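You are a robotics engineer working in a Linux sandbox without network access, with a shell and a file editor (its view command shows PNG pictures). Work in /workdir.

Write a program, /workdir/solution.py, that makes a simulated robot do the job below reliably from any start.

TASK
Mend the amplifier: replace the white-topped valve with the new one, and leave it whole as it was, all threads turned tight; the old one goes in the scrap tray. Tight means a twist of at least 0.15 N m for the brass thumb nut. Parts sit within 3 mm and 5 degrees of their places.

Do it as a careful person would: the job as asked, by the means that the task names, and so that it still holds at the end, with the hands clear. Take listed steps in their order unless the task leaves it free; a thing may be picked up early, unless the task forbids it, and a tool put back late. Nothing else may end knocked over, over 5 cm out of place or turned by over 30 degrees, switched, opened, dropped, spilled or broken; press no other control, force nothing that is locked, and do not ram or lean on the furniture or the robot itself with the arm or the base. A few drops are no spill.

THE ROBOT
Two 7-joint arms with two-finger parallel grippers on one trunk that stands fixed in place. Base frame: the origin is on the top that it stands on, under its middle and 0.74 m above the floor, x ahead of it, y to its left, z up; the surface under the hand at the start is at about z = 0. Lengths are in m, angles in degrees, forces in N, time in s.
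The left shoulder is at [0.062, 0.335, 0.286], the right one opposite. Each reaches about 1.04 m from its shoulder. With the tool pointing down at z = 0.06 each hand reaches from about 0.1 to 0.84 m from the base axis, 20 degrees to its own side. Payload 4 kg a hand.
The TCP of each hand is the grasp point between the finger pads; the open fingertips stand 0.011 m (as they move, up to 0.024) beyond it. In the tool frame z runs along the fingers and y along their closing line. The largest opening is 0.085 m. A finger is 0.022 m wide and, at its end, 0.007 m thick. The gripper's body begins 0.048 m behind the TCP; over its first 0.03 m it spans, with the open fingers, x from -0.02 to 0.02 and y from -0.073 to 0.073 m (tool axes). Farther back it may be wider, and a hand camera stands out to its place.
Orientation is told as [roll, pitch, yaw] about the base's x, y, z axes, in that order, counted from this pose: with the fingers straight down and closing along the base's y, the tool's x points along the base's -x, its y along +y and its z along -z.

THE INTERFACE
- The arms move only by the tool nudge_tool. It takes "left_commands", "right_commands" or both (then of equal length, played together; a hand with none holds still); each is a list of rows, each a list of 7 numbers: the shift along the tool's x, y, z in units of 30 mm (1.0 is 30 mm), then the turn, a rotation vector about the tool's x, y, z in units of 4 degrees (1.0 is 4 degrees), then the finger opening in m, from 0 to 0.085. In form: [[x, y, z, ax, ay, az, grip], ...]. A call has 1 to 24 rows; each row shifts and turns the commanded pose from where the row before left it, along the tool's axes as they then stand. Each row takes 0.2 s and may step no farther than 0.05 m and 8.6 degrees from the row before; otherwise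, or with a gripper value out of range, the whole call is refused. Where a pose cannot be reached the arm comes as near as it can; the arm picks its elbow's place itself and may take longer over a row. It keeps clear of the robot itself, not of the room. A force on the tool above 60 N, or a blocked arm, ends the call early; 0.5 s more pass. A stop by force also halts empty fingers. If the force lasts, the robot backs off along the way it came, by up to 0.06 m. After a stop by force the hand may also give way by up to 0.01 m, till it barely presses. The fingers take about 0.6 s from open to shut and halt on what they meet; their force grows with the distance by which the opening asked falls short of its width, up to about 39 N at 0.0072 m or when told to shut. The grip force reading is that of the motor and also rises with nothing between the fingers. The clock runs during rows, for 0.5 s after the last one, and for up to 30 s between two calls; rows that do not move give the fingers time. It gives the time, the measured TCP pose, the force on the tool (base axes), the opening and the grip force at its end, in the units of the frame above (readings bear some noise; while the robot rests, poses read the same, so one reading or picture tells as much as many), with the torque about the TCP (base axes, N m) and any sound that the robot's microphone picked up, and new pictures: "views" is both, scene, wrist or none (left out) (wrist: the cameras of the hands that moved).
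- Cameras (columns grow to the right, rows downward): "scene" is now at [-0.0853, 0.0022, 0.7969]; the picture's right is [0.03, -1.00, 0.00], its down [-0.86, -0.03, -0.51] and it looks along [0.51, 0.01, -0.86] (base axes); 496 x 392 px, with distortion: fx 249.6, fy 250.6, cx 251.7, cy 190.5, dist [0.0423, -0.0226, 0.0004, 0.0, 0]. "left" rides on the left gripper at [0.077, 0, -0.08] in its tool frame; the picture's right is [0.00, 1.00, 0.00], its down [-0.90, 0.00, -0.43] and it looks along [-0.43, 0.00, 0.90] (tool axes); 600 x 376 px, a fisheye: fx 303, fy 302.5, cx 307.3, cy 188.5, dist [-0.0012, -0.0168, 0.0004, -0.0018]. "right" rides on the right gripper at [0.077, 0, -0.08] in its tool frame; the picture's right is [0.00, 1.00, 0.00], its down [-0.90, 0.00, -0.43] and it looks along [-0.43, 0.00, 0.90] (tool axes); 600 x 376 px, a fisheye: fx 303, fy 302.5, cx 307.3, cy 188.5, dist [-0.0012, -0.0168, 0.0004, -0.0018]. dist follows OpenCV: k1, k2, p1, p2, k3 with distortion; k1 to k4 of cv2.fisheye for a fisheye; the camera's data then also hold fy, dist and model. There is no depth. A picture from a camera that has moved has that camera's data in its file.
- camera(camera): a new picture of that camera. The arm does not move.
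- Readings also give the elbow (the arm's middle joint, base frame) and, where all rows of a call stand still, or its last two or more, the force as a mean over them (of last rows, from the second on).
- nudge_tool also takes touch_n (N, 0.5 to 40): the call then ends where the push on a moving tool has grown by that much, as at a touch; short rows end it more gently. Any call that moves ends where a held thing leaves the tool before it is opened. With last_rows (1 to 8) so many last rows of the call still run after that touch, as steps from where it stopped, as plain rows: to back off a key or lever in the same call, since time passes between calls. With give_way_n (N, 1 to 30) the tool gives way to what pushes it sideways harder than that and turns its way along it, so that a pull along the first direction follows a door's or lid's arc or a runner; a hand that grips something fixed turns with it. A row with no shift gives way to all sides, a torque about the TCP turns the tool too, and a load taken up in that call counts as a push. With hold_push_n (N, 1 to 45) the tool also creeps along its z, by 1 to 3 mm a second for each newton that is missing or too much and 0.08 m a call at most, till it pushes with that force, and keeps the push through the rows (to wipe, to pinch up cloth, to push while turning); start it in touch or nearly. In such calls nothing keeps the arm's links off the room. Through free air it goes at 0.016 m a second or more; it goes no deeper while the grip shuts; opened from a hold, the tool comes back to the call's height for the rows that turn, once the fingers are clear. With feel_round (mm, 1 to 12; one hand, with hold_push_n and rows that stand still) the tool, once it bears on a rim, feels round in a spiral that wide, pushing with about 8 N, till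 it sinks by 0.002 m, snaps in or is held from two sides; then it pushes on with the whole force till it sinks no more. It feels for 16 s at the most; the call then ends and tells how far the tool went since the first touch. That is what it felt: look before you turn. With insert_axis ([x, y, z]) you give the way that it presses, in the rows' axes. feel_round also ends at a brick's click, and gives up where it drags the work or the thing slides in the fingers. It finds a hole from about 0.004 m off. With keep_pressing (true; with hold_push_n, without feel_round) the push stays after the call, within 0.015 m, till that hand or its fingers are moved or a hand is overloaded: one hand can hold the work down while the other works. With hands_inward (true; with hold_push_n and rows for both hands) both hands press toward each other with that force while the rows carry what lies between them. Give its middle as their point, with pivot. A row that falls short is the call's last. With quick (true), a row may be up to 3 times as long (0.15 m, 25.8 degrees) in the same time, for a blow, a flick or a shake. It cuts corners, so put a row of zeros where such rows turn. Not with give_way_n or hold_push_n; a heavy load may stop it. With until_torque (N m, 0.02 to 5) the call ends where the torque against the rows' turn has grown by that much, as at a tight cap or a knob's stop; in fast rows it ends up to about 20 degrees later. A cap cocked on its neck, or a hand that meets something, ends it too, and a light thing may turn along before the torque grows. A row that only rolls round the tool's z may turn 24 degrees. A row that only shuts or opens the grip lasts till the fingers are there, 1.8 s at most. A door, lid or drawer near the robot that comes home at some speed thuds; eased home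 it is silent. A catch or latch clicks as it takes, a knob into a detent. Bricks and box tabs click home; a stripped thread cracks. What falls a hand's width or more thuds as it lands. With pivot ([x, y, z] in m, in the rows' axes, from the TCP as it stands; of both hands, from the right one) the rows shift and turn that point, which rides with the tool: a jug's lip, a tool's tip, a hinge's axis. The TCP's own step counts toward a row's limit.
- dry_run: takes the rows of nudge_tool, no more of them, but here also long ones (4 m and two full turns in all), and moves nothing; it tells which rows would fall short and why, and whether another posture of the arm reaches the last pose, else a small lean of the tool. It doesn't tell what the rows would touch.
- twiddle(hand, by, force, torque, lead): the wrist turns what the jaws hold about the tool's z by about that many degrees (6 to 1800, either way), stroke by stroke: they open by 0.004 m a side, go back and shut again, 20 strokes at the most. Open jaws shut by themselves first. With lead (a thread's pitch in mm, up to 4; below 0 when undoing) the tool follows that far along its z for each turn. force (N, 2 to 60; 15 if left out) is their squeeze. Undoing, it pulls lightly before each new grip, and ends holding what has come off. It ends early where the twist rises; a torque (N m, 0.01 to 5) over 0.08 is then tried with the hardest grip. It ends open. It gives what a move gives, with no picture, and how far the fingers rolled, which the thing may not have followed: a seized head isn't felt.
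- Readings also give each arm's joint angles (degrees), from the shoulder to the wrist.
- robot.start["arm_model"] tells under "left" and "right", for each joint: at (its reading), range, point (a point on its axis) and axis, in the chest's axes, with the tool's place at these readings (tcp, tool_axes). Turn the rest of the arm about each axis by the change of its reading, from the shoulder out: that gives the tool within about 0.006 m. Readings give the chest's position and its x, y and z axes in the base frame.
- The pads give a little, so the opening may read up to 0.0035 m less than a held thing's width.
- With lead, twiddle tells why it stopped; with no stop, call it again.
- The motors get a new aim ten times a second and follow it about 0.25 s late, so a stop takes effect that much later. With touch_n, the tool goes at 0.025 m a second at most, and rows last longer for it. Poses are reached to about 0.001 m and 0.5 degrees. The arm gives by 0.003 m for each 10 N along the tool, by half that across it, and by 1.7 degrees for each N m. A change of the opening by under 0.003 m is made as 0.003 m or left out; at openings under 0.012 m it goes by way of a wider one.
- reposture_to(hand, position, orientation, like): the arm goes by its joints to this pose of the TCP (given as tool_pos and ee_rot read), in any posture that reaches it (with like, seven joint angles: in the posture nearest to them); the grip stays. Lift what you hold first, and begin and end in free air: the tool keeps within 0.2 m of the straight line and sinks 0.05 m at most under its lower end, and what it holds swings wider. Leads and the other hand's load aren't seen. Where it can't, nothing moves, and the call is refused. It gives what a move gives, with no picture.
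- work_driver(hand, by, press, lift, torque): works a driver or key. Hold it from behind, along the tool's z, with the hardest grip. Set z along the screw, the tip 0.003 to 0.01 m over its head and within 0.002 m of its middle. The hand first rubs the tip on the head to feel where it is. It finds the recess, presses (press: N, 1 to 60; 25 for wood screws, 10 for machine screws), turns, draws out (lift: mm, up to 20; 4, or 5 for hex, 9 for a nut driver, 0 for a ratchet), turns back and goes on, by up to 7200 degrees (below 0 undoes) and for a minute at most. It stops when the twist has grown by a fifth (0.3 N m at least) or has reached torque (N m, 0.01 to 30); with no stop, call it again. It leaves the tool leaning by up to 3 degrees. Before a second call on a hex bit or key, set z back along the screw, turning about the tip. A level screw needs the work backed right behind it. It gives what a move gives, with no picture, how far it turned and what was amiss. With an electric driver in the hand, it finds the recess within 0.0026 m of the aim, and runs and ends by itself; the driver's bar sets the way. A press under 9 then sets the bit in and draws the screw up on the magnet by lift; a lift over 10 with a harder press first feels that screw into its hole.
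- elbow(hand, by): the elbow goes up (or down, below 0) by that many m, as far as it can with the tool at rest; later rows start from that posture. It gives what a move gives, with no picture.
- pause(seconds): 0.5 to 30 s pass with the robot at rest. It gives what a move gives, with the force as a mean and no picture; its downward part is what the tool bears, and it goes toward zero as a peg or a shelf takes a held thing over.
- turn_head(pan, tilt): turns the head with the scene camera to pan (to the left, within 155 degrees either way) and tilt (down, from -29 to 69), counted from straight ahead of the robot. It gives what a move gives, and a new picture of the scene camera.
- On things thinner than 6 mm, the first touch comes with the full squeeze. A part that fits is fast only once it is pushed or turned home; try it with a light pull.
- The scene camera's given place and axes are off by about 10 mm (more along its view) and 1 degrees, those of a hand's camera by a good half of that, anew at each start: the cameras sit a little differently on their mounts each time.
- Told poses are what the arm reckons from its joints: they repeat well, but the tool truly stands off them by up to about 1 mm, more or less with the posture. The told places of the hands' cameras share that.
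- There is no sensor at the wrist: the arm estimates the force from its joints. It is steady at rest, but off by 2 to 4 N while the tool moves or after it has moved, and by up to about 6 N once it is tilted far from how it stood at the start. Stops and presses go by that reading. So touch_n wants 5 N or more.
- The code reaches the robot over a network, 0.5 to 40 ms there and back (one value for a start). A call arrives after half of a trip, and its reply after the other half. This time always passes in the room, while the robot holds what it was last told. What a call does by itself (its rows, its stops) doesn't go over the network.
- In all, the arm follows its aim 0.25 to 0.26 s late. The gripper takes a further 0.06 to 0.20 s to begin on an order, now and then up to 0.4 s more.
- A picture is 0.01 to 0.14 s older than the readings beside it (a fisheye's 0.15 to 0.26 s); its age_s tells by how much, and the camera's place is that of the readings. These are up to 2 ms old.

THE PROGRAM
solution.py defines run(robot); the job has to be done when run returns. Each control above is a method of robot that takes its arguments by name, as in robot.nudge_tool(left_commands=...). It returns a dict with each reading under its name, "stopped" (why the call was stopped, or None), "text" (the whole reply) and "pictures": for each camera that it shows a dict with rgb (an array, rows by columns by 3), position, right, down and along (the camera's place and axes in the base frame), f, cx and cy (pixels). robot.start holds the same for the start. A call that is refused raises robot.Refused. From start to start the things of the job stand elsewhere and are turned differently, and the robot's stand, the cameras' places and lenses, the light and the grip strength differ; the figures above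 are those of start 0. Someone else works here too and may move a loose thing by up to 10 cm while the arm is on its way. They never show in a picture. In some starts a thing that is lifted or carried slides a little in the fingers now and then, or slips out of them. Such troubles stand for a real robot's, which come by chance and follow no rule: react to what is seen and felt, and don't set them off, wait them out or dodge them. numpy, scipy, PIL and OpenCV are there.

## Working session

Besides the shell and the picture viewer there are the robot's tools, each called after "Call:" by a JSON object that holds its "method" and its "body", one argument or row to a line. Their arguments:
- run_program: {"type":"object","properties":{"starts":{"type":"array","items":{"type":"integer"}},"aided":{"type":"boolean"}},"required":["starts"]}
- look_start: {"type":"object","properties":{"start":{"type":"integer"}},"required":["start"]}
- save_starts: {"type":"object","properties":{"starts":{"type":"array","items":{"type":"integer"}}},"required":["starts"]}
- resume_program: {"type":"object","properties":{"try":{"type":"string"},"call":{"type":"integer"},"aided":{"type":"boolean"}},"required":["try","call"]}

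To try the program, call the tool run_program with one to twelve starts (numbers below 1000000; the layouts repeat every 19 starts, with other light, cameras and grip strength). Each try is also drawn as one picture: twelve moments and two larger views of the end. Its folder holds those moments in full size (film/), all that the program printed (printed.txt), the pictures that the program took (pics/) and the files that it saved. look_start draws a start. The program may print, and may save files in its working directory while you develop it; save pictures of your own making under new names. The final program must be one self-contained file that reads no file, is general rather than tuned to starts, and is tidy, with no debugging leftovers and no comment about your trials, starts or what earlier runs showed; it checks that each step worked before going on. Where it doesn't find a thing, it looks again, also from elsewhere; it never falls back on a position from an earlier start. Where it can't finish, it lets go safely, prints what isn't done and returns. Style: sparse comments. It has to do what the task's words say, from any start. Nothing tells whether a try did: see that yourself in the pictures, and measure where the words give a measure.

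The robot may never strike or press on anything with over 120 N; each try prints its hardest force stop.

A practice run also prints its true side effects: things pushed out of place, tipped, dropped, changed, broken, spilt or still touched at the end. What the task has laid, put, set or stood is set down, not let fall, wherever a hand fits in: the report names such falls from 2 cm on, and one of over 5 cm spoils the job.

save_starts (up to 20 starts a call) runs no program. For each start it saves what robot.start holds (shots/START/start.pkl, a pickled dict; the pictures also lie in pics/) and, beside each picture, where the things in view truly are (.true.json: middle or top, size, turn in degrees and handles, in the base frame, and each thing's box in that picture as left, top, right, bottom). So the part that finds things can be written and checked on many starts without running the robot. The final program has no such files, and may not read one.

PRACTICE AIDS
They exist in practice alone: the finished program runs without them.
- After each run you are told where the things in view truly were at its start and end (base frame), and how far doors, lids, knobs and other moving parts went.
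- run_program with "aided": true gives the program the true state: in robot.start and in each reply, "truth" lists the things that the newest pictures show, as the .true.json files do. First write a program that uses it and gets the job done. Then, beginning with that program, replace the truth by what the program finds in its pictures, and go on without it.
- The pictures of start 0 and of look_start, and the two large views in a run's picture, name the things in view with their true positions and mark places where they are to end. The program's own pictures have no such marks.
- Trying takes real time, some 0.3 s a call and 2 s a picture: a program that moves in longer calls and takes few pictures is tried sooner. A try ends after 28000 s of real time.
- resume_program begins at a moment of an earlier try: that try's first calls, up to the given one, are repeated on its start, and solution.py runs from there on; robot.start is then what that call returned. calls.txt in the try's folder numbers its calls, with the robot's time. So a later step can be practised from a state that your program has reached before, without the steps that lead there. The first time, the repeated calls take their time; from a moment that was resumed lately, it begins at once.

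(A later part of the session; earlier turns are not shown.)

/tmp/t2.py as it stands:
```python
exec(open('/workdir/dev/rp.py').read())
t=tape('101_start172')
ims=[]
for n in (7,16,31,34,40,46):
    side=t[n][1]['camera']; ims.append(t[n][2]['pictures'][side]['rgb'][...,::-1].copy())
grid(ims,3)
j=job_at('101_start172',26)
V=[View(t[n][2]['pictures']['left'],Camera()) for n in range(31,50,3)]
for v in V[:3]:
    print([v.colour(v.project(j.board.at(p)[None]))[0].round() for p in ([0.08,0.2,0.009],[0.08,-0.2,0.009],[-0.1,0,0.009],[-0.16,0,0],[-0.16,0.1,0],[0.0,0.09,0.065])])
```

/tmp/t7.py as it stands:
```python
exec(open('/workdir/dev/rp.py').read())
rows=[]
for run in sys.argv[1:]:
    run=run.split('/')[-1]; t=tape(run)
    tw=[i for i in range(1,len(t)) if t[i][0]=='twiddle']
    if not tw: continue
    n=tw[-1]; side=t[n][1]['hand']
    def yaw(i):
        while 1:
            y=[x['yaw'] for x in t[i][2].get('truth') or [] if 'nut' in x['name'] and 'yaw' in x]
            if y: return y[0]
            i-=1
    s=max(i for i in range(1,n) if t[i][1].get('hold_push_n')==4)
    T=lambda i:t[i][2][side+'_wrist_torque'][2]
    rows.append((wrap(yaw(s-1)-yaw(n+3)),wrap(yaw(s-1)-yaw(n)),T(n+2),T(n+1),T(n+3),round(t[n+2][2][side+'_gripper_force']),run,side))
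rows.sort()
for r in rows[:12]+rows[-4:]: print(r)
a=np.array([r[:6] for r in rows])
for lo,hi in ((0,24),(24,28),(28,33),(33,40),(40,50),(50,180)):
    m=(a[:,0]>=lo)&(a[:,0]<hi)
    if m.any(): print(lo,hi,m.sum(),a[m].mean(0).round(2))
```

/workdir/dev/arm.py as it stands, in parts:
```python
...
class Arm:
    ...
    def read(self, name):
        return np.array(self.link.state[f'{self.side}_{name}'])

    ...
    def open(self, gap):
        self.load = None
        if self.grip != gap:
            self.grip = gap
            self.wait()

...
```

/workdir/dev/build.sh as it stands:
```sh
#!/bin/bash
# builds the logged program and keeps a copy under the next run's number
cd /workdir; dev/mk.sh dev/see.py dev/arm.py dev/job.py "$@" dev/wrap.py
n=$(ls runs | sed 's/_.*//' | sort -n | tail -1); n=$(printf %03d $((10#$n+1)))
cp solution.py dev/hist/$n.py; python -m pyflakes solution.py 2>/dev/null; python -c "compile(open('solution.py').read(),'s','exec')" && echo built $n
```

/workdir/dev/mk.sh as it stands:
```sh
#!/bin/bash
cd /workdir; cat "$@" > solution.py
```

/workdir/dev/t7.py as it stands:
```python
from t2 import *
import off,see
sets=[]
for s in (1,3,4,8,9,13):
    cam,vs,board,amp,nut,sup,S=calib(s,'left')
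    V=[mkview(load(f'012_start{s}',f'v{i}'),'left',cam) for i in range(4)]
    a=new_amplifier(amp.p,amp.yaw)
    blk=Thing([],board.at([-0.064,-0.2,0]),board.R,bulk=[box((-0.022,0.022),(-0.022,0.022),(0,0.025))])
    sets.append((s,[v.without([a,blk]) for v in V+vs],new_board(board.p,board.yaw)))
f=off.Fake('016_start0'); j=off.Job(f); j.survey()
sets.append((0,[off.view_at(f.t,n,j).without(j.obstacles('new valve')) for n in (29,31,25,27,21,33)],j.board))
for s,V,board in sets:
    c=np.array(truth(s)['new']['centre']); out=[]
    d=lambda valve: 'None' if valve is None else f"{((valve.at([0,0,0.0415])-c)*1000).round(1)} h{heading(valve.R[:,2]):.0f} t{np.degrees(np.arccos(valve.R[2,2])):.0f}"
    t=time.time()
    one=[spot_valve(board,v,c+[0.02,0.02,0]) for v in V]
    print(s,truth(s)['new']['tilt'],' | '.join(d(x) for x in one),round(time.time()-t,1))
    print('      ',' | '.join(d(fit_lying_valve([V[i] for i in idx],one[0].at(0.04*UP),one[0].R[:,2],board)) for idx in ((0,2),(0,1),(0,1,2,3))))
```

```bash
cd /workdir; cat > /tmp/a5.py <<'E'
import glob,re,numpy as np
ev=[]
for f in sorted(glob.glob('/workdir/runs/*/log.txt')):
    L=open(f).read().split('\n')
    amp=None
    for l in L[:400]:
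        m=re.match(r'\s+T valve amplifier \[(-?\d+),(-?\d+)',l)
        if m: amp=np.array([int(m[1])-28,int(m[2])]); break
    if amp is None or len(L)<300: continue
    for i,l in enumerate(L):
        m=re.match(r'TROUBLE the (nut|cage|new valve|old valve) slipped',l)
        if not m: continue
        key={'nut':'brass thumb nut','cage':'black valve cage','new valve':'valve','old valve':'white-topped valve'}[m[1]]
        pos=None
        for k in L[max(i-4,0):i+30]:
            mm=re.match(r'\s+T '+key+r' \[(-?\d+),(-?\d+),(-?\d+)\] (\S+) (\S+)',k)
            if mm: pos=[int(mm[1])-amp[0],int(mm[2])-amp[1],int(mm[3]),mm[5]]
        h=None
        for k in L[max(i-8,0):i][::-1]:
            mm=re.match(r'\d+ \S+ (\S+) .*?\[(-?[\d.]+),(-?[\d.]+),(-?[\d.]+)\]',k)
            if mm: h=(mm[1].split('.')[0],int(float(mm[2]))-int(amp[0]),int(float(mm[3]))-int(amp[1]),int(float(mm[4]))); break
        ev.append((m[1],f.split('/')[3],h,pos and [int(x) for x in pos]))
for name in ('nut','new valve','old valve'):
    print(name)
    for e in ev:
        if e[0]==name: print(' ',e[1],e[2],e[3])
print(sum(e[0]=='cage' for e in ev), len(glob.glob('/workdir/runs/*/log.txt')))
E
python /tmp/a5.py
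```

```text
nut
  020_start11 ('sight_amplifier', 88, -175, 198) [89, -179, 16, 0]
  020_start9 ('set_down', -1, 3, 204) [1, 2, 186, 1]
  024_start9 ('look_round', 127, -157, 122) [121, -158, 16, 0]
  026_start102 ('look_round', 75, -190, 134) [70, -195, 16, 0]
  026_start103 ('set_down', 58, -145, 209) [56, -140, 22, 90]
  026_start108 ('sight_amplifier', 83, -170, 244) [84, -177, 16, 0]
  052_start112 ('set_down', 76, -192, 208) [77, -197, 16, 0]
  052_start112 ('look_round', 106, -230, 164) [93, -241, 16, 0]
  052_start117 ('set_down', 75, -191, 128) [76, -194, 16, 0]
  052_start117 ('look_round', 25, -238, 140) [20, -245, 16, 0]
  075_start122 ('set_down', 27, -69, 209) [19, -50, 152, 0]
  091_start136 ('put_aside', 76, -191, 54) [33, -242, 16, 0]
  091_start142 ('set_down', 37, -97, 208) [35, -87, 78, 90]
  099_start150 ('set_down', 75, -190, 209) [69, -186, 16, 0]
  099_start150 ('set_down', 91, -195, 235) [94, -195, 16, 0]
  100_start161 ('put_aside', 74, -190, 63) [75, -191, 16, 0]
  100_start165 ('set_down', 48, -103, 208) [40, -135, 16, 180]
  100_start165 ('free_spot', 65, -157, 245) [74, -166, 225, 4]
  101_start171 ('unscrew', -1, 1, 206) [0, 0, 186, 0]
  101_start175 ('set_down', 32, -86, 209) [18, -186, 22, 90]
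  101_start175 ('touch_down', 16, -186, 133) [31, -169, 16, 0]
  101_start175 ('look_round', 88, -216, 205) [88, -215, 16, 0]
  101_start178 ('set_down', 65, -171, 208) [60, -156, 16, 0]
  101_start178 ('touch_down', 58, -155, 136) [61, -158, 16, 0]
  101_start184 ('unscrew', -1, -1, 206) [0, 0, 185, 0]
  101_start184 ('set_down', 53, -116, 209) [47, -103, 72, 0]
  102_start183 ('look_round', 92, -205, 159) [84, -213, 16, 0]
  102_start187 ('look_round', -6, -179, 227) [-5, -177, 226, 0]
  102_start190 ('look_round', 82, -181, 245) [85, -184, 16, 0]
  102_start190 ('set_down', 70, -190, 119) [77, -188, 16, 0]
  102_start191 ('look_round', 75, -191, 175) [64, -196, 16, 0]
  108_start194 ('look_round', 73, -190, 168) [84, -187, 16, 0]
  108_start194 ('look_round', 76, -189, 124) [85, -187, 16, 0]
  108_start196 ('sight_amplifier', 98, -120, 244) [123, -145, 16, 0]
  108_start196 ('look_round', 121, -145, 140) [123, -144, 16, 0]
  108_start197 ('put_aside', 74, -191, 99) [2, -242, 16, 0]
  108_start203 ('look_round', 92, -178, 246) [95, -183, 16, 0]
  110_start204 ('look_round', 83, -181, 157) [84, -186, 16, 0]
  110_start208 ('look_round', 98, -173, 174) [99, -173, 16, 0]
  110_start208 ('look_round', 99, -172, 123) [88, -180, 16, 0]
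  110_start208 ('look_round', 88, -178, 153) [77, -185, 16, 0]
new valve
  020_start9 ('present', 38, -340, 221) [108, 4, 266, 20]
  024_start7 ('present', -113, -220, 176) [-126, -148, 15, 93]
  091_start139 ('free_spot', 98, -199, 245) [12, -304, 15, 93]
  102_start180 ('present', 38, -342, 227) [172, -504, 15, 92]
  102_start191 ('present', -64, -271, 188) [-36, -274, 226, 92]
old valve
17 236
```

```bash
cd /workdir; dev/build.sh
```

```text
built 112
```

Call:
{"method": "run_program", "body": {
  "starts": [215,216,217,218,219,220,221,222,223,224,225,226],
  "aided": true
}}

```text
start 215: the program ran to its end; ended at 923 s after 430 calls; force stops 0; side effects: none; picture: runs/112_start215/film.png
truly, at the start (base frame, m): black valve cage middle [0.221, -0.01, 0.105], turned -90.0 degrees; valve middle [0.221, 0.024, 0.097], turned -90.0 degrees; valve middle [0.278, -0.212, 0.025], turned -137.0 degrees; brass thumb nut middle [0.221, -0.01, 0.152], turned -90.0 degrees; white-topped valve middle [0.221, -0.044, 0.097], turned -90.0 degrees; scrap tray top [0.185, 0.195, 0.013], turned -90.0 degrees; amplifier leaflet middle [0.501, -0.007, 0.133], turned -91.0 degrees; valve amplifier middle [0.249, -0.01, 0.084], turned -90.0 degrees; blue parts board middle [0.245, -0.01, 0.013], turned -90.0 degrees; scrap tray middle [0.185, 0.195, 0.021], turned -90.0 degrees
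truly, at the end (base frame, m): black valve cage middle [0.221, -0.009, 0.105], turned -90.0 degrees; valve middle [0.221, 0.024, 0.097], turned -90.0 degrees; valve middle [0.221, -0.044, 0.097], turned -91.0 degrees; brass thumb nut middle [0.221, -0.01, 0.151], turned 92.0 degrees; white-topped valve middle [0.185, 0.191, 0.028], turned 16.0 degrees; scrap tray top [0.185, 0.195, 0.013], turned -90.0 degrees; valve amplifier middle [0.249, -0.01, 0.084], turned -90.0 degrees; blue parts board middle [0.245, -0.01, 0.013], turned -90.0 degrees; amplifier leaflet middle [0.501, -0.007, 0.133], turned -91.0 degrees; scrap tray middle [0.185, 0.195, 0.021], turned -90.0 degrees
refit_cage: the fingers met something beside the cage
Done.

start 216: the program ran to its end; ended at 901 s after 407 calls; force stops 0; side effects: none; picture: runs/112_start216/film.png
truly, at the start (base frame, m): black valve cage middle [0.271, 0.04, 0.105], turned -90.0 degrees; valve middle [0.271, 0.074, 0.097], turned -90.0 degrees; valve middle [0.177, -0.204, 0.025], turned -57.0 degrees; brass thumb nut middle [0.271, 0.04, 0.152], turned -90.0 degrees; white-topped valve middle [0.271, 0.006, 0.097], turned -90.0 degrees; scrap tray top [0.235, 0.245, 0.013], turned -90.0 degrees; valve amplifier middle [0.299, 0.04, 0.084], turned -90.0 degrees; amplifier leaflet middle [0.563, 0.015, 0.133], turned -91.0 degrees
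truly, at the end (base frame, m): black valve cage middle [0.271, 0.04, 0.105], turned -90.0 degrees; valve middle [0.271, 0.074, 0.097], turned -90.0 degrees; valve middle [0.271, 0.006, 0.097], turned -89.0 degrees; brass thumb nut middle [0.271, 0.04, 0.151], turned 105.0 degrees; white-topped valve middle [0.235, 0.244, 0.028], turned 16.0 degrees; scrap tray top [0.235, 0.245, 0.013], turned -90.0 degrees; valve amplifier middle [0.299, 0.04, 0.084], turned -90.0 degrees; blue parts board middle [0.295, 0.04, 0.013], turned -90.0 degrees; scrap tray middle [0.235, 0.245, 0.021], turned -90.0 degrees; amplifier leaflet middle [0.563, 0.015, 0.133], turned -91.0 degrees
Done.

start 217: the program ran to its end; ended at 908 s after 415 calls; force stops 0; side effects: none; picture: runs/112_start217/film.png
truly, at the start (base frame, m): black valve cage middle [0.271, 0.04, 0.105], turned -90.0 degrees; valve middle [0.271, 0.074, 0.097], turned -90.0 degrees; valve middle [0.155, -0.219, 0.021], turned 139.0 degrees; brass thumb nut middle [0.271, 0.04, 0.152], turned -90.0 degrees; white-topped valve middle [0.271, 0.006, 0.097], turned -90.0 degrees; scrap tray top [0.235, 0.245, 0.013], turned -90.0 degrees; scrap tray middle [0.235, 0.245, 0.021], turned -90.0 degrees; amplifier leaflet middle [0.552, 0.061, 0.133], turned -92.0 degrees; valve amplifier middle [0.299, 0.04, 0.084], turned -90.0 degrees; blue parts board middle [0.295, 0.04, 0.013], turned -90.0 degrees
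truly, at the end (base frame, m): black valve cage middle [0.271, 0.04, 0.105], turned -90.0 degrees; valve middle [0.271, 0.074, 0.097], turned -90.0 degrees; valve middle [0.271, 0.006, 0.097], turned -90.0 degrees; brass thumb nut middle [0.271, 0.04, 0.151], turned 95.0 degrees; white-topped valve middle [0.234, 0.244, 0.028], turned 16.0 degrees; scrap tray top [0.235, 0.245, 0.013], turned -90.0 degrees; valve amplifier middle [0.299, 0.04, 0.084], turned -90.0 degrees; blue parts board middle [0.295, 0.04, 0.013], turned -90.0 degrees; amplifier leaflet middle [0.552, 0.061, 0.133], turned -92.0 degrees; scrap tray middle [0.235, 0.245, 0.021], turned -90.0 degrees
Done.

start 218: the program ran to its end; ended at 1001 s after 458 calls; force stops 0; side effects: none; picture: runs/112_start218/film.png
truly, at the start (base frame, m): black valve cage middle [0.221, -0.01, 0.105], turned -90.0 degrees; valve middle [0.221, 0.024, 0.097], turned -90.0 degrees; valve middle [0.26, -0.344, 0.015], turned 156.0 degrees; brass thumb nut middle [0.221, -0.01, 0.152], turned -90.0 degrees; white-topped valve middle [0.221, -0.044, 0.097], turned -90.0 degrees; scrap tray top [0.185, 0.195, 0.013], turned -90.0 degrees; valve amplifier middle [0.249, -0.01, 0.084], turned -90.0 degrees; amplifier leaflet middle [0.509, -0.086, 0.133], turned -90.0 degrees; blue parts board middle [0.245, -0.01, 0.013], turned -90.0 degrees; scrap tray middle [0.185, 0.195, 0.021], turned -90.0 degrees
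truly, at the end (base frame, m): black valve cage middle [0.221, -0.009, 0.105], turned -89.0 degrees; valve middle [0.221, 0.024, 0.097], turned -90.0 degrees; valve middle [0.221, -0.044, 0.097], turned -90.0 degrees; brass thumb nut middle [0.221, -0.01, 0.151], turned -1.0 degrees; white-topped valve middle [0.185, 0.196, 0.028], turned 16.0 degrees; scrap tray top [0.185, 0.195, 0.013], turned -90.0 degrees; valve amplifier middle [0.249, -0.01, 0.084], turned -90.0 degrees; blue parts board middle [0.245, -0.01, 0.013], turned -90.0 degrees; scrap tray middle [0.185, 0.195, 0.021], turned -90.0 degrees; amplifier leaflet middle [0.509, -0.086, 0.133], turned -90.0 degrees
remove_nut: the nut slipped out of the left hand
Done.

start 219: the program ran to its end; ended at 980 s after 456 calls; force stops 0; side effects: none; picture: runs/112_start219/film.png
truly, at the start (base frame, m): black valve cage middle [0.271, 0.04, 0.105], turned -90.0 degrees; valve middle [0.271, 0.074, 0.097], turned -90.0 degrees; valve middle [0.173, -0.228, 0.024], turned 177.0 degrees; brass thumb nut middle [0.271, 0.04, 0.152], turned -90.0 degrees; white-topped valve middle [0.271, 0.006, 0.097], turned -90.0 degrees; scrap tray top [0.235, 0.245, 0.013], turned -90.0 degrees; amplifier leaflet middle [0.549, -0.001, 0.133], turned -87.0 degrees; valve amplifier middle [0.299, 0.04, 0.084], turned -90.0 degrees; scrap tray middle [0.235, 0.245, 0.021], turned -90.0 degrees; blue parts board middle [0.295, 0.04, 0.013], turned -90.0 degrees
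truly, at the end (base frame, m): black valve cage middle [0.271, 0.04, 0.105], turned -90.0 degrees; valve middle [0.271, 0.074, 0.097], turned -90.0 degrees; valve middle [0.271, 0.006, 0.097], turned -89.0 degrees; brass thumb nut middle [0.271, 0.04, 0.151], turned 103.0 degrees; white-topped valve middle [0.235, 0.245, 0.028], turned 15.0 degrees; scrap tray top [0.235, 0.245, 0.013], turned -90.0 degrees; valve amplifier middle [0.299, 0.04, 0.084], turned -90.0 degrees; blue parts board middle [0.295, 0.04, 0.013], turned -90.0 degrees; amplifier leaflet middle [0.549, -0.001, 0.133], turned -87.0 degrees; scrap tray middle [0.235, 0.245, 0.021], turned -90.0 degrees
Done.

start 220: the program ran to its end; ended at 920 s after 435 calls; force stops 0; side effects: none; picture: runs/112_start220/film.png
truly, at the start (base frame, m): black valve cage middle [0.271, -0.06, 0.105], turned -90.0 degrees; valve middle [0.271, -0.026, 0.097], turned -90.0 degrees; valve middle [0.276, -0.254, 0.025], turned 117.0 degrees; brass thumb nut middle [0.271, -0.06, 0.152], turned -90.0 degrees; white-topped valve middle [0.271, -0.094, 0.097], turned -90.0 degrees; scrap tray top [0.235, 0.145, 0.013], turned -90.0 degrees; amplifier leaflet middle [0.555, -0.045, 0.133], turned -87.0 degrees; valve amplifier middle [0.299, -0.06, 0.084], turned -90.0 degrees; scrap tray middle [0.235, 0.145, 0.021], turned -90.0 degrees; blue parts board middle [0.295, -0.06, 0.013], turned -90.0 degrees
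truly, at the end (base frame, m): black valve cage middle [0.271, -0.06, 0.105], turned -90.0 degrees; valve middle [0.271, -0.026, 0.097], turned -90.0 degrees; valve middle [0.271, -0.094, 0.097], turned -91.0 degrees; brass thumb nut middle [0.271, -0.06, 0.151], turned 90.0 degrees; white-topped valve middle [0.235, 0.142, 0.028], turned 15.0 degrees; scrap tray top [0.235, 0.145, 0.013], turned -90.0 degrees; valve amplifier middle [0.299, -0.06, 0.084], turned -90.0 degrees; blue parts board middle [0.295, -0.06, 0.013], turned -90.0 degrees; amplifier leaflet middle [0.555, -0.045, 0.133], turned -87.0 degrees; scrap tray middle [0.235, 0.145, 0.021], turned -90.0 degrees
refit_cage: the fingers met something beside the cage
Done.

start 221: the program ran to its end; ended at 907 s after 416 calls; force stops 0; side effects: none; picture: runs/112_start221/film.png
truly, at the start (base frame, m): black valve cage middle [0.221, -0.01, 0.105], turned -90.0 degrees; valve middle [0.221, 0.024, 0.097], turned -90.0 degrees; valve middle [0.232, -0.226, 0.025], turned -133.0 degrees; brass thumb nut middle [0.221, -0.01, 0.152], turned -90.0 degrees; white-topped valve middle [0.221, -0.044, 0.097], turned -90.0 degrees; scrap tray top [0.185, 0.195, 0.013], turned -90.0 degrees; amplifier leaflet middle [0.507, 0.023, 0.133], turned -90.0 degrees; valve amplifier middle [0.249, -0.01, 0.084], turned -90.0 degrees; scrap tray middle [0.185, 0.195, 0.021], turned -90.0 degrees; blue parts board middle [0.245, -0.01, 0.013], turned -90.0 degrees
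truly, at the end (base frame, m): black valve cage middle [0.222, -0.011, 0.105], turned -90.0 degrees; valve middle [0.221, 0.024, 0.097], turned -90.0 degrees; valve middle [0.222, -0.044, 0.097], turned -90.0 degrees; brass thumb nut middle [0.221, -0.01, 0.151], turned 86.0 degrees; white-topped valve middle [0.183, 0.195, 0.028], turned 16.0 degrees; scrap tray top [0.185, 0.195, 0.013], turned -90.0 degrees; valve amplifier middle [0.249, -0.01, 0.084], turned -90.0 degrees; blue parts board middle [0.245, -0.01, 0.013], turned -90.0 degrees; scrap tray middle [0.185, 0.195, 0.021], turned -90.0 degrees; amplifier leaflet middle [0.507, 0.023, 0.133], turned -90.0 degrees
Done.

start 222: the program ran to its end; ended at 933 s after 432 calls; force stops 0; side effects: none; picture: runs/112_start222/film.png
truly, at the start (base frame, m): black valve cage middle [0.271, -0.11, 0.105], turned -90.0 degrees; valve middle [0.271, -0.076, 0.097], turned -90.0 degrees; valve middle [0.292, -0.354, 0.025], turned -151.0 degrees; brass thumb nut middle [0.271, -0.11, 0.152], turned -90.0 degrees; white-topped valve middle [0.271, -0.144, 0.097], turned -90.0 degrees; scrap tray top [0.235, 0.095, 0.013], turned -90.0 degrees; valve amplifier middle [0.299, -0.11, 0.084], turned -90.0 degrees; amplifier leaflet middle [0.546, -0.141, 0.133], turned -88.0 degrees
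truly, at the end (base frame, m): black valve cage middle [0.272, -0.11, 0.105], turned -90.0 degrees; valve middle [0.272, -0.076, 0.097], turned -90.0 degrees; valve middle [0.272, -0.144, 0.097], turned -90.0 degrees; brass thumb nut middle [0.272, -0.11, 0.151], turned 89.0 degrees; white-topped valve middle [0.235, 0.092, 0.028], turned 17.0 degrees; scrap tray top [0.235, 0.095, 0.013], turned -90.0 degrees; valve amplifier middle [0.3, -0.11, 0.084], turned -90.0 degrees; blue parts board middle [0.295, -0.11, 0.013], turned -90.0 degrees; amplifier leaflet middle [0.546, -0.141, 0.133], turned -88.0 degrees; scrap tray middle [0.235, 0.095, 0.021], turned -90.0 degrees
refit_cage: the cage is not where it was
Done.

start 223: the program ran to its end; ended at 984 s after 457 calls; force stops 0; side effects: none; picture: runs/112_start223/film.png
truly, at the start (base frame, m): black valve cage middle [0.271, 0.04, 0.105], turned -90.0 degrees; valve middle [0.271, 0.074, 0.097], turned -90.0 degrees; valve middle [0.304, -0.22, 0.025], turned 3.0 degrees; brass thumb nut middle [0.271, 0.04, 0.152], turned -90.0 degrees; white-topped valve middle [0.271, 0.006, 0.097], turned -90.0 degrees; scrap tray top [0.235, 0.245, 0.013], turned -90.0 degrees; valve amplifier middle [0.299, 0.04, 0.084], turned -90.0 degrees; amplifier leaflet middle [0.539, 0.106, 0.133], turned -90.0 degrees; blue parts board middle [0.295, 0.04, 0.013], turned -90.0 degrees; scrap tray middle [0.235, 0.245, 0.021], turned -90.0 degrees
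truly, at the end (base frame, m): black valve cage middle [0.272, 0.04, 0.105], turned -90.0 degrees; valve middle [0.271, 0.075, 0.097], turned -90.0 degrees; valve middle [0.271, 0.007, 0.097], turned -90.0 degrees; brass thumb nut middle [0.271, 0.041, 0.151], turned 101.0 degrees; white-topped valve middle [0.236, 0.242, 0.028], turned 16.0 degrees; scrap tray top [0.235, 0.245, 0.013], turned -90.0 degrees; valve amplifier middle [0.299, 0.041, 0.084], turned -90.0 degrees; blue parts board middle [0.295, 0.04, 0.013], turned -90.0 degrees; amplifier leaflet middle [0.539, 0.106, 0.133], turned -90.0 degrees; scrap tray middle [0.235, 0.245, 0.021], turned -90.0 degrees
Done.

start 224: the program ran to its end; ended at 941 s after 439 calls; force stops 0; side effects: none; picture: runs/112_start224/film.png
truly, at the start (base frame, m): black valve cage middle [0.271, 0.04, 0.105], turned -90.0 degrees; valve middle [0.271, 0.074, 0.097], turned -90.0 degrees; valve middle [0.305, -0.219, 0.025], turned 87.0 degrees; brass thumb nut middle [0.271, 0.04, 0.152], turned -90.0 degrees; white-topped valve middle [0.271, 0.006, 0.097], turned -90.0 degrees; scrap tray top [0.235, 0.245, 0.013], turned -90.0 degrees; valve amplifier middle [0.299, 0.04, 0.084], turned -90.0 degrees; scrap tray middle [0.235, 0.245, 0.021], turned -90.0 degrees; amplifier leaflet middle [0.553, 0.092, 0.133], turned -91.0 degrees; blue parts board middle [0.295, 0.04, 0.013], turned -90.0 degrees
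truly, at the end (base frame, m): black valve cage middle [0.271, 0.04, 0.105], turned -90.0 degrees; valve middle [0.271, 0.074, 0.097], turned -90.0 degrees; valve middle [0.271, 0.006, 0.097], turned -90.0 degrees; brass thumb nut middle [0.271, 0.04, 0.151], turned 95.0 degrees; white-topped valve middle [0.236, 0.242, 0.028], turned 16.0 degrees; scrap tray top [0.235, 0.245, 0.013], turned -90.0 degrees; valve amplifier middle [0.299, 0.04, 0.084], turned -90.0 degrees; blue parts board middle [0.295, 0.04, 0.013], turned -90.0 degrees; scrap tray middle [0.235, 0.245, 0.021], turned -90.0 degrees; amplifier leaflet middle [0.553, 0.092, 0.133], turned -91.0 degrees
refit_nut: the nut is not where it was
Done.

start 225: the program ran to its end; ended at 918 s after 410 calls; force stops 0; side effects: none; picture: runs/112_start225/film.png
truly, at the start (base frame, m): black valve cage middle [0.271, 0.04, 0.105], turned -90.0 degrees; valve middle [0.271, 0.074, 0.097], turned -90.0 degrees; valve middle [0.253, -0.228, 0.024], turned 56.0 degrees; brass thumb nut middle [0.271, 0.04, 0.152], turned -90.0 degrees; white-topped valve middle [0.271, 0.006, 0.097], turned -90.0 degrees; scrap tray top [0.235, 0.245, 0.013], turned -90.0 degrees; amplifier leaflet middle [0.551, 0.06, 0.133], turned -89.0 degrees; valve amplifier middle [0.299, 0.04, 0.084], turned -90.0 degrees; scrap tray middle [0.235, 0.245, 0.021], turned -90.0 degrees; blue parts board middle [0.295, 0.04, 0.013], turned -90.0 degrees
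truly, at the end (base frame, m): black valve cage middle [0.271, 0.04, 0.105], turned -90.0 degrees; valve middle [0.271, 0.074, 0.097], turned -90.0 degrees; valve middle [0.271, 0.006, 0.097], turned -89.0 degrees; brass thumb nut middle [0.271, 0.04, 0.151], turned 90.0 degrees; white-topped valve middle [0.234, 0.245, 0.028], turned 16.0 degrees; scrap tray top [0.235, 0.245, 0.013], turned -90.0 degrees; valve amplifier middle [0.299, 0.04, 0.084], turned -90.0 degrees; blue parts board middle [0.295, 0.04, 0.013], turned -90.0 degrees; amplifier leaflet middle [0.551, 0.06, 0.133], turned -89.0 degrees; scrap tray middle [0.235, 0.245, 0.021], turned -90.0 degrees
Done.

start 226: the program ran to its end; ended at 965 s after 437 calls; force stops 0; side effects: none; picture: runs/112_start226/film.png
truly, at the start (base frame, m): black valve cage middle [0.321, -0.01, 0.105], turned -90.0 degrees; valve middle [0.321, 0.024, 0.097], turned -90.0 degrees; valve middle [0.186, -0.245, 0.015], turned 157.0 degrees; brass thumb nut middle [0.321, -0.01, 0.152], turned -90.0 degrees; white-topped valve middle [0.321, -0.044, 0.097], turned -90.0 degrees; scrap tray top [0.285, 0.195, 0.013], turned -90.0 degrees; valve amplifier middle [0.349, -0.01, 0.084], turned -90.0 degrees; scrap tray middle [0.285, 0.195, 0.021], turned -90.0 degrees; blue parts board middle [0.345, -0.01, 0.013], turned -90.0 degrees; amplifier leaflet middle [0.596, -0.003, 0.133], turned -89.0 degrees
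truly, at the end (base frame, m): black valve cage middle [0.32, -0.01, 0.105], turned -90.0 degrees; valve middle [0.321, 0.024, 0.097], turned -90.0 degrees; valve middle [0.321, -0.044, 0.097], turned -89.0 degrees; brass thumb nut middle [0.321, -0.01, 0.151], turned 97.0 degrees; white-topped valve middle [0.285, 0.194, 0.028], turned 16.0 degrees; scrap tray top [0.285, 0.195, 0.013], turned -90.0 degrees; valve amplifier middle [0.349, -0.01, 0.084], turned -90.0 degrees; blue parts board middle [0.345, -0.01, 0.013], turned -90.0 degrees; amplifier leaflet middle [0.596, -0.003, 0.133], turned -89.0 degrees; scrap tray middle [0.285, 0.195, 0.021], turned -90.0 degrees
refit_cage: the fingers met something beside the cage
Done.
```

```bash
cd /workdir; for s in 215 220 226; do n=$(grep -n "TROUBLE the fingers met" runs/112_start$s/log.txt | cut -d: -f1); sed -n $((n-9)),$((n))p runs/112_start$s/log.txt | sed -e 's/the force on the tool changed by as much as was.*/TOUCH/' -e 's/ q\[[^]]*\]//' | cut -c1-150; echo; done; python dev/stats.py 112 | tail -30; python /tmp/t7.py runs/112_* | tail -6
```

```text
amp [ 0.2205 -0.0105  0.    ] 0.17321008233331697 [0.48 0.34]
315 575.1 pick_up.reach_for.open.wait L1  [220.4,-10.4,209.1] [0.0,-0.3,24.9] F[-2.6,-0.7,-1.1] g68.3 
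316 577.6 pick_up.reach_for.cross.travel L9  [328.5,189.4,210.4] [0.0,-0.2,89.7] F[-1.0,1.0,-2.0] g68.3 
317 578.5 pick_up.reach_for.cross.travel L2  [328.2,188.6,130.9] [0.2,-0.3,89.6] F[-1.9,-1.3,1.4] g68.3 
        T black valve cage [315,194,49] -92.0 0
318 579.3 reach_for.cross.travel.arrive L1  [327.2,189.7,130.6] [-0.5,0.2,90.1] F[-0.4,-2.2,0.0] g68.3 
        T black valve cage [280,206,49] -96.0 0
319 581.2 refit_cage.pick_up.reach_for.feel L8 {'touch_n': 7} [327.6,189.3,105.7] [-0.3,0.2,90.1] F[-1.0,-0.6,2.2] g68.3 stopped in row 7 (left hand):
320 582.2 refit_cage.pick_up.reach_for.feel L4 {'touch_n': 7} [328.0,189.2,105.7] [-0.3,0.2,90.1] F[-1.1,-0.8,1.2] g68.3 stopped in row 2 (left hand):
TROUBLE the fingers met something beside the cage

323 580.0 pick_up.reach_for.open.wait L1  [271.8,-59.2,210.6] [0.4,-0.4,28.2] F[0.2,0.4,2.7] g68.0 
324 582.1 pick_up.reach_for.cross.travel L8  [377.8,140.3,211.4] [0.2,-0.1,90.1] F[-0.3,1.1,1.7] g68.0 
325 583.0 pick_up.reach_for.cross.travel L2  [376.8,140.6,131.5] [0.2,-0.3,89.9] F[-0.5,0.2,2.1] g68.0 
        T black valve cage [355,135,49] -90.0 0
326 583.7 reach_for.cross.travel.arrive L1  [378.3,139.1,130.7] [-0.4,-0.2,89.9] F[-0.6,0.7,2.1] g68.0 
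        T black valve cage [325,129,49] -92.0 0
327 584.5 reach_for.cross.travel.arrive L1  [377.4,139.1,130.9] [0.1,0.3,89.9] F[-0.2,0.8,1.7] g68.0 
328 586.4 refit_cage.pick_up.reach_for.feel L8 {'touch_n': 7} [377.3,139.5,105.6] [0.2,0.3,89.9] F[-0.4,-0.3,3.3] g68.0 stopped in row 7 (left hand): 
329 587.4 refit_cage.pick_up.reach_for.feel L4 {'touch_n': 7} [377.6,139.5,105.5] [0.2,0.3,89.9] F[0.5,-0.9,3.1] g68.5 stopped in row 3 (left hand): T
TROUBLE the fingers met something beside the cage

amp [ 0.3206 -0.0102  0.    ] 0.15016263324377718 [0.27 0.47]
325 603.5 pick_up.reach_for.open.wait L1  [322.2,-9.1,209.9] [-0.4,0.0,-142.8] F[0.3,1.1,-0.2] g68.0 
326 607.4 pick_up.reach_for.cross.travel L17  [426.9,191.0,209.9] [0.1,-0.2,89.2] F[0.2,-0.3,1.4] g68.0 
327 608.3 pick_up.reach_for.cross.travel L2  [426.8,191.1,130.1] [0.2,-0.3,89.3] F[0.1,0.5,1.0] g68.0 
        T black valve cage [408,197,50] -91.0 1
328 609.0 reach_for.cross.travel.arrive L1  [427.9,190.4,130.4] [0.2,0.2,89.4] F[-1.7,1.1,1.1] g68.0 
        T black valve cage [377,204,49] -88.0 0
329 611.0 refit_cage.pick_up.reach_for.feel L8 {'touch_n': 7} [428.6,190.2,105.7] [0.3,0.2,89.3] F[0.3,-1.1,2.2] g68.4 stopped in row 7 (left hand): T
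330 612.1 refit_cage.pick_up.reach_for.feel L4 {'touch_n': 7} [428.6,190.1,105.6] [0.3,0.2,89.3] F[0.8,0.1,4.2] g68.4 stopped in row 3 (left hand): TO
TROUBLE the fingers met something beside the cage

amp still              n= 12 min 0.49 (112_start225:337) 10% 0.51 med 0.53 max 0.59 (112_start219:344)
behind stands          n= 12 min 0.01 (112_start215:154) 10% 0.01 med 0.01 max 0.02 (112_start225:157)
cage share             n= 28 min 0.56 (112_start216:317) 10% 0.58 med 0.65 max 0.71 (112_start220:343)
cage slotted           n= 28 min 2.60 (112_start219:325) 10% 2.70 med 3.01 max 3.21 (112_start221:320)
cal board              n= 24 min 512.00 (112_start222:50) 10% 545.00 med 567.00 max 614.00 (112_start220:25)
cal chassis            n= 24 min 330.00 (112_start216:49) 10% 375.00 med 435.00 max 481.00 (112_start219:49)
cal nut                n= 24 min 123.00 (112_start222:50) 10% 129.00 med 145.00 max 181.00 (112_start217:25)
close share cage       n= 13 min 0.24 (112_start222:349) 10% 0.26 med 0.36 max 0.48 (112_start221:332)
close share nut        n= 14 min 0.00 (112_start224:369) 10% 0.67 med 1.00 max 1.00 (112_start226:394)
close share tray       n= 12 min 0.39 (112_start222:201) 10% 0.47 med 0.64 max 0.80 (112_start217:207)
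close shift cage       n= 13 min 0.50 (112_start224:329) 10% 0.61 med 0.91 max 8.20 (112_start222:324)
close shift nut        n= 14 min 0.00 (112_start224:369) 10% 0.57 med 1.64 max 1.91 (112_start218:417)
close shift tray       n= 12 min 1.52 (112_start216:201) 10% 1.90 med 2.34 max 3.01 (112_start224:202)
dark in tray           n= 12 min 1.00 (112_start215:204) 10% 1.00 med 1.00 max 1.00 (112_start226:206)
dome ratio             n= 12 min 3.41 (112_start224:156) 10% 3.50 med 3.79 max 4.51 (112_start225:157)
dome white             n= 12 min 137.87 (112_start216:156) 10% 144.68 med 162.80 max 181.72 (112_start219:156)
held support           n= 36 min 252.00 (112_start224:252) 10% 321.00 med 333.00 max 364.00 (112_start218:294)
lid off                n= 24 min 0.60 (112_start216:122) 10% 1.26 med 1.55 max 1.97 (112_start224:350)
lid share              n= 24 min 0.58 (112_start216:122) 10% 0.64 med 0.74 max 0.88 (112_start220:375)
nut off                n= 14 min 0.00 (112_start215:376) 10% 0.00 med 0.00 max 0.00 (112_start226:382)
nut on                 n= 25 min 0.67 (112_start216:406) 10% 0.72 med 0.85 max 0.95 (112_start220:434)
nut out                n= 12 min 0.00 (112_start215:419) 10% 0.00 med 0.00 max 0.02 (112_start225:399)
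ridge held             n= 36 min 62.27 (112_start226:180) 10% 72.14 med 102.81 max 134.79 (112_start221:252)
ridge seated           n= 36 min 33.20 (112_start226:302) 10% 48.16 med 68.13 max 127.34 (112_start218:333)
share amp              n=115 min 0.25 (112_start216:58) 10% 0.29 med 0.35 max 0.48 (112_start225:284)
share cage             n= 28 min 0.54 (112_start216:317) 10% 0.58 med 0.64 max 0.70 (112_start221:320)
share new valve        n= 12 min 0.40 (112_start224:214) 10% 0.49 med 0.54 max 0.63 (112_start218:231)
share nut              n= 14 min 1.00 (112_start215:382) 10% 1.00 med 1.00 max 1.00 (112_start226:388)
share tray             n= 12 min 0.53 (112_start215:192) 10% 0.72 med 0.80 max 0.87 (112_start222:194)
(34.0, 23.0, 0.36, 0.12, 0.04, 39, '112_start223', 'left')
(37.0, 18.0, 0.04, -0.1, -0.04, 39, '112_start221', 'left')
(37.0, 20.0, 0.02, 0.02, -0.01, 38, '112_start220', 'left')
(38.0, 32.0, 0.42, 0.19, 0.03, 42, '112_start225', 'left')
28 33 4 [32.   24.5   0.3  -0.04 -0.02 33.75]
33 40 8 [34.75 25.25  0.27  0.02  0.02 36.5 ]
```

```bash
cd /workdir; cat /tmp/t7.py; python /tmp/t7.py runs/112_*; for s in 220 221; do grep -n "tighten" -A1 runs/112_start$s/log.txt | tail -32 | grep -v "look\|picture\|^--" | sed -e 's/ q\[[^]]*\]//' | cut -c1-260; echo; done
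```

```text
exec(open('/workdir/dev/rp.py').read())
rows=[]
for run in sys.argv[1:]:
    run=run.split('/')[-1]; t=tape(run)
    tw=[i for i in range(1,len(t)) if t[i][0]=='twiddle']
    if not tw: continue
    n=tw[-1]; side=t[n][1]['hand']
    def yaw(i):
        while 1:
            y=[x['yaw'] for x in t[i][2].get('truth') or [] if 'nut' in x['name'] and 'yaw' in x]
            if y: return y[0]
            i-=1
    s=max(i for i in range(1,n) if t[i][1].get('hold_push_n')==4)
    T=lambda i:t[i][2][side+'_wrist_torque'][2]
    rows.append((wrap(yaw(s-1)-yaw(n+3)),wrap(yaw(s-1)-yaw(n)),T(n+2),T(n+1),T(n+3),round(t[n+2][2][side+'_gripper_force']),run,side))
rows.sort()
for r in rows[:12]+rows[-4:]: print(r)
a=np.array([r[:6] for r in rows])
for lo,hi in ((0,24),(24,28),(28,33),(33,40),(40,50),(50,180)):
    m=(a[:,0]>=lo)&(a[:,0]<hi)
    if m.any(): print(lo,hi,m.sum(),a[m].mean(0).round(2))
(32.0, 22.0, 0.32, -0.02, -0.03, 36, '112_start219', 'left')
(32.0, 23.0, 0.46, -0.06, 0.09, 33, '112_start222', 'left')
(32.0, 25.0, 0.28, -0.18, -0.07, 34, '112_start215', 'left')
(32.0, 28.0, 0.13, 0.1, -0.05, 32, '112_start224', 'left')
(33.0, 24.0, 0.43, 0.09, 0.0, 36, '112_start216', 'left')
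(33.0, 26.0, 0.43, -0.07, 0.13, 37, '112_start217', 'left')
(33.0, 27.0, 0.26, -0.04, 0.0, 32, '112_start218', 'left')
(33.0, 32.0, 0.22, -0.03, 0.05, 29, '112_start226', 'left')
(34.0, 23.0, 0.36, 0.12, 0.04, 39, '112_start223', 'left')
(37.0, 18.0, 0.04, -0.1, -0.04, 39, '112_start221', 'left')
(37.0, 20.0, 0.02, 0.02, -0.01, 38, '112_start220', 'left')
(38.0, 32.0, 0.42, 0.19, 0.03, 42, '112_start225', 'left')
(34.0, 23.0, 0.36, 0.12, 0.04, 39, '112_start223', 'left')
(37.0, 18.0, 0.04, -0.1, -0.04, 39, '112_start221', 'left')
(37.0, 20.0, 0.02, 0.02, -0.01, 38, '112_start220', 'left')
(38.0, 32.0, 0.42, 0.19, 0.03, 42, '112_start225', 'left')
28 33 4 [32.   24.5   0.3  -0.04 -0.02 33.75]
33 40 8 [34.75 25.25  0.27  0.02  0.02 36.5 ]
601:414 731.2 refit_nut.tighten.travel L17  [271.9,-59.3,176.1] [0.4,-0.2,118.3] F[0.0,0.4,2.2] g38.5 
602:415 767.6 refit_nut.tighten L {'by': 540, 'force': 30, 'torque': 0.23, 'lead': 0.8} [271.1,-59.6,175.5] [0.5,0.3,-61.6] F[0.7,1.4,1.8] g38.7 fingers rolled: 540.0 | strokes: 4
603-        T brass thumb nut [271,-60,155] 43.0 0
604:416 772.9 refit_nut.tighten.travel L24  [271.2,-59.5,175.7] [0.4,0.0,118.4] F[-1.0,-1.2,1.3] g38.7 
605:417 773.6 refit_nut.tighten.travel.arrive L1  [271.2,-59.7,174.2] [0.0,0.1,117.8] F[-0.7,-1.0,1.7] g38.7 
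606:418 810.1 refit_nut.tighten L {'by': 540, 'force': 30, 'torque': 0.23, 'lead': 0.8} [271.0,-59.4,172.8] [0.1,-0.3,-62.0] F[-0.3,1.2,0.8] g38.7 fingers rolled: 540.0 | strokes: 4
607-        T brass thumb nut [271,-60,153] -137.0 0
608:419 815.4 refit_nut.tighten.travel L24  [271.5,-58.6,173.2] [0.2,0.0,118.3] F[-0.1,0.6,1.0] g38.7 
609:420 851.5 refit_nut.tighten L {'by': 540, 'force': 30, 'torque': 0.23, 'lead': 0.8} [271.2,-59.7,171.2] [0.5,-0.1,-62.2] F[0.6,-0.3,2.8] g38.7 fingers rolled: 540.0 | strokes: 4
610-        T brass thumb nut [271,-60,152] 43.0 0
611:421 856.8 refit_nut.tighten.travel L24  [270.9,-60.0,171.9] [0.0,0.0,118.2] F[-0.3,0.0,1.3] g38.7 
612:422 886.1 refit_nut.tighten L {'by': 540, 'force': 30, 'torque': 0.23, 'lead': 0.8} [271.6,-59.3,171.4] [0.3,-0.2,61.0] F[-1.8,0.6,1.1] g38.7 fingers rolled: 274.0 | strokes: 4 | stopped: the twist at the wrist rose to the torque asked for
613-        T brass thumb nut [271,-60,151] 110.0 0
614:423 888.2 refit_nut.tighten.travel L8  [270.9,-59.5,171.6] [0.2,-0.2,118.2] F[-0.7,0.3,1.0] g38.7 
615:424 900.2 refit_nut.tighten L {'by': 540, 'force': 30, 'torque': 0.23, 'lead': 0.8} [271.4,-59.9,171.7] [0.0,-0.3,107.3] F[-1.0,0.6,1.4] g38.0 fingers rolled: 1.0 | strokes: 2 | stopped: the twist at the wrist rose to the torque asked for
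616-        T brass thumb nut [271,-60,151] 107.0 0
618:425 901.3 refit_nut.tighten.shut.wait L1  [271.4,-59.9,171.8] [0.0,-0.3,107.3] F[-0.9,0.5,1.5] g24.8 
619:426 906.4 refit_nut.tighten.spin L23  [270.9,-60.1,171.7] [0.1,-0.1,62.4] F[-1.2,0.8,1.9] g25.3 
620-        T brass thumb nut [271,-60,151] 90.0 0
621:427 907.5 refit_nut.tighten.open.wait L1  [271.1,-60.1,171.7] [0.1,-0.1,61.9] F[-0.7,1.2,1.5] g38.0 
622:428 908.6 refit_nut.tighten.back_off.move L3  [271.6,-60.1,212.0] [0.0,0.0,61.9] F[-0.3,-1.2,2.0] g38.0 

579:393 714.2 refit_nut.tighten.travel L17  [223.7,-10.3,176.0] [-0.1,-0.4,115.7] F[-1.7,0.1,0.7] g38.0 
580:394 715.0 refit_nut.tighten.travel.arrive L1  [221.7,-10.6,175.9] [0.0,0.0,114.7] F[-2.9,1.3,0.9] g38.0 
581:395 751.4 refit_nut.tighten L {'by': 540, 'force': 30, 'torque': 0.23, 'lead': 0.8} [221.2,-10.1,174.6] [-0.1,-0.4,-65.6] F[-1.2,1.5,1.6] g38.8 fingers rolled: 540.0 | strokes: 4
582-        T brass thumb nut [221,-10,155] 40.0 0
583:396 756.8 refit_nut.tighten.travel L24  [223.3,-10.9,175.1] [-0.1,-0.2,115.3] F[-1.6,0.5,1.0] g38.8 
584:397 793.2 refit_nut.tighten L {'by': 540, 'force': 30, 'torque': 0.23, 'lead': 0.8} [221.3,-10.6,174.4] [0.1,-0.4,-65.3] F[-2.5,0.1,0.6] g38.8 fingers rolled: 540.0 | strokes: 4
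585-        T brass thumb nut [221,-10,153] -140.0 0
586:398 798.5 refit_nut.tighten.travel L24  [221.2,-10.6,174.1] [-0.1,-0.1,114.9] F[-1.2,0.8,0.0] g38.8 
587:399 799.3 refit_nut.tighten.travel.arrive L1  [222.5,-10.3,173.2] [-0.1,-0.1,114.9] F[-1.4,1.0,0.3] g38.8 
588:400 835.4 refit_nut.tighten L {'by': 540, 'force': 30, 'torque': 0.23, 'lead': 0.8} [221.5,-10.9,172.0] [-0.2,-0.3,-65.0] F[-2.7,0.5,0.8] g38.8 fingers rolled: 540.0 | strokes: 4
589-        T brass thumb nut [221,-10,152] 40.0 0
590:401 840.8 refit_nut.tighten.travel L24  [221.3,-11.0,171.7] [-0.1,0.0,115.0] F[-1.3,1.6,-0.1] g38.8 
591:402 841.5 refit_nut.tighten.travel.arrive L1  [222.4,-10.7,173.0] [-0.1,0.0,114.8] F[-2.4,0.9,-0.3] g38.8 
592:403 872.8 refit_nut.tighten L {'by': 540, 'force': 30, 'torque': 0.23, 'lead': 0.8} [221.7,-9.9,172.6] [-0.1,0.1,43.0] F[-1.6,0.7,1.1] g39.2 fingers rolled: 305.0 | strokes: 4 | stopped: the twist at the wrist rose to the torque asked for
593-        T brass thumb nut [221,-10,151] 102.0 0
594:404 875.3 refit_nut.tighten.travel L10  [222.9,-10.5,171.7] [0.1,0.1,115.1] F[-1.5,-0.5,1.8] g39.2 
595:405 887.4 refit_nut.tighten L {'by': 540, 'force': 30, 'torque': 0.23, 'lead': 0.8} [221.5,-11.2,171.8] [0.0,0.1,106.1] F[-1.2,0.7,1.2] g39.2 fingers rolled: 2.0 | strokes: 2 | stopped: the twist at the wrist rose to the torque asked for
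596-        T brass thumb nut [221,-10,151] 105.0 0
598:406 888.5 refit_nut.tighten.shut.wait L1  [221.6,-11.2,171.9] [0.0,0.1,106.1] F[-1.2,0.8,1.2] g25.2 
599:407 893.6 refit_nut.tighten.spin L23  [221.0,-10.7,171.8] [-0.2,0.1,61.2] F[-2.6,0.8,1.5] g25.2 
600-        T valve [222,-44,97] -90.0 0
602:408 894.6 refit_nut.tighten.open.wait L1  [221.4,-11.0,171.9] [-0.2,0.1,61.1] F[-2.6,-0.6,0.5] g38.4 
603:409 895.7 refit_nut.tighten.back_off.move L3  [221.1,-11.0,212.1] [-0.2,0.2,61.1] F[-3.4,0.4,0.9] g38.4 
```

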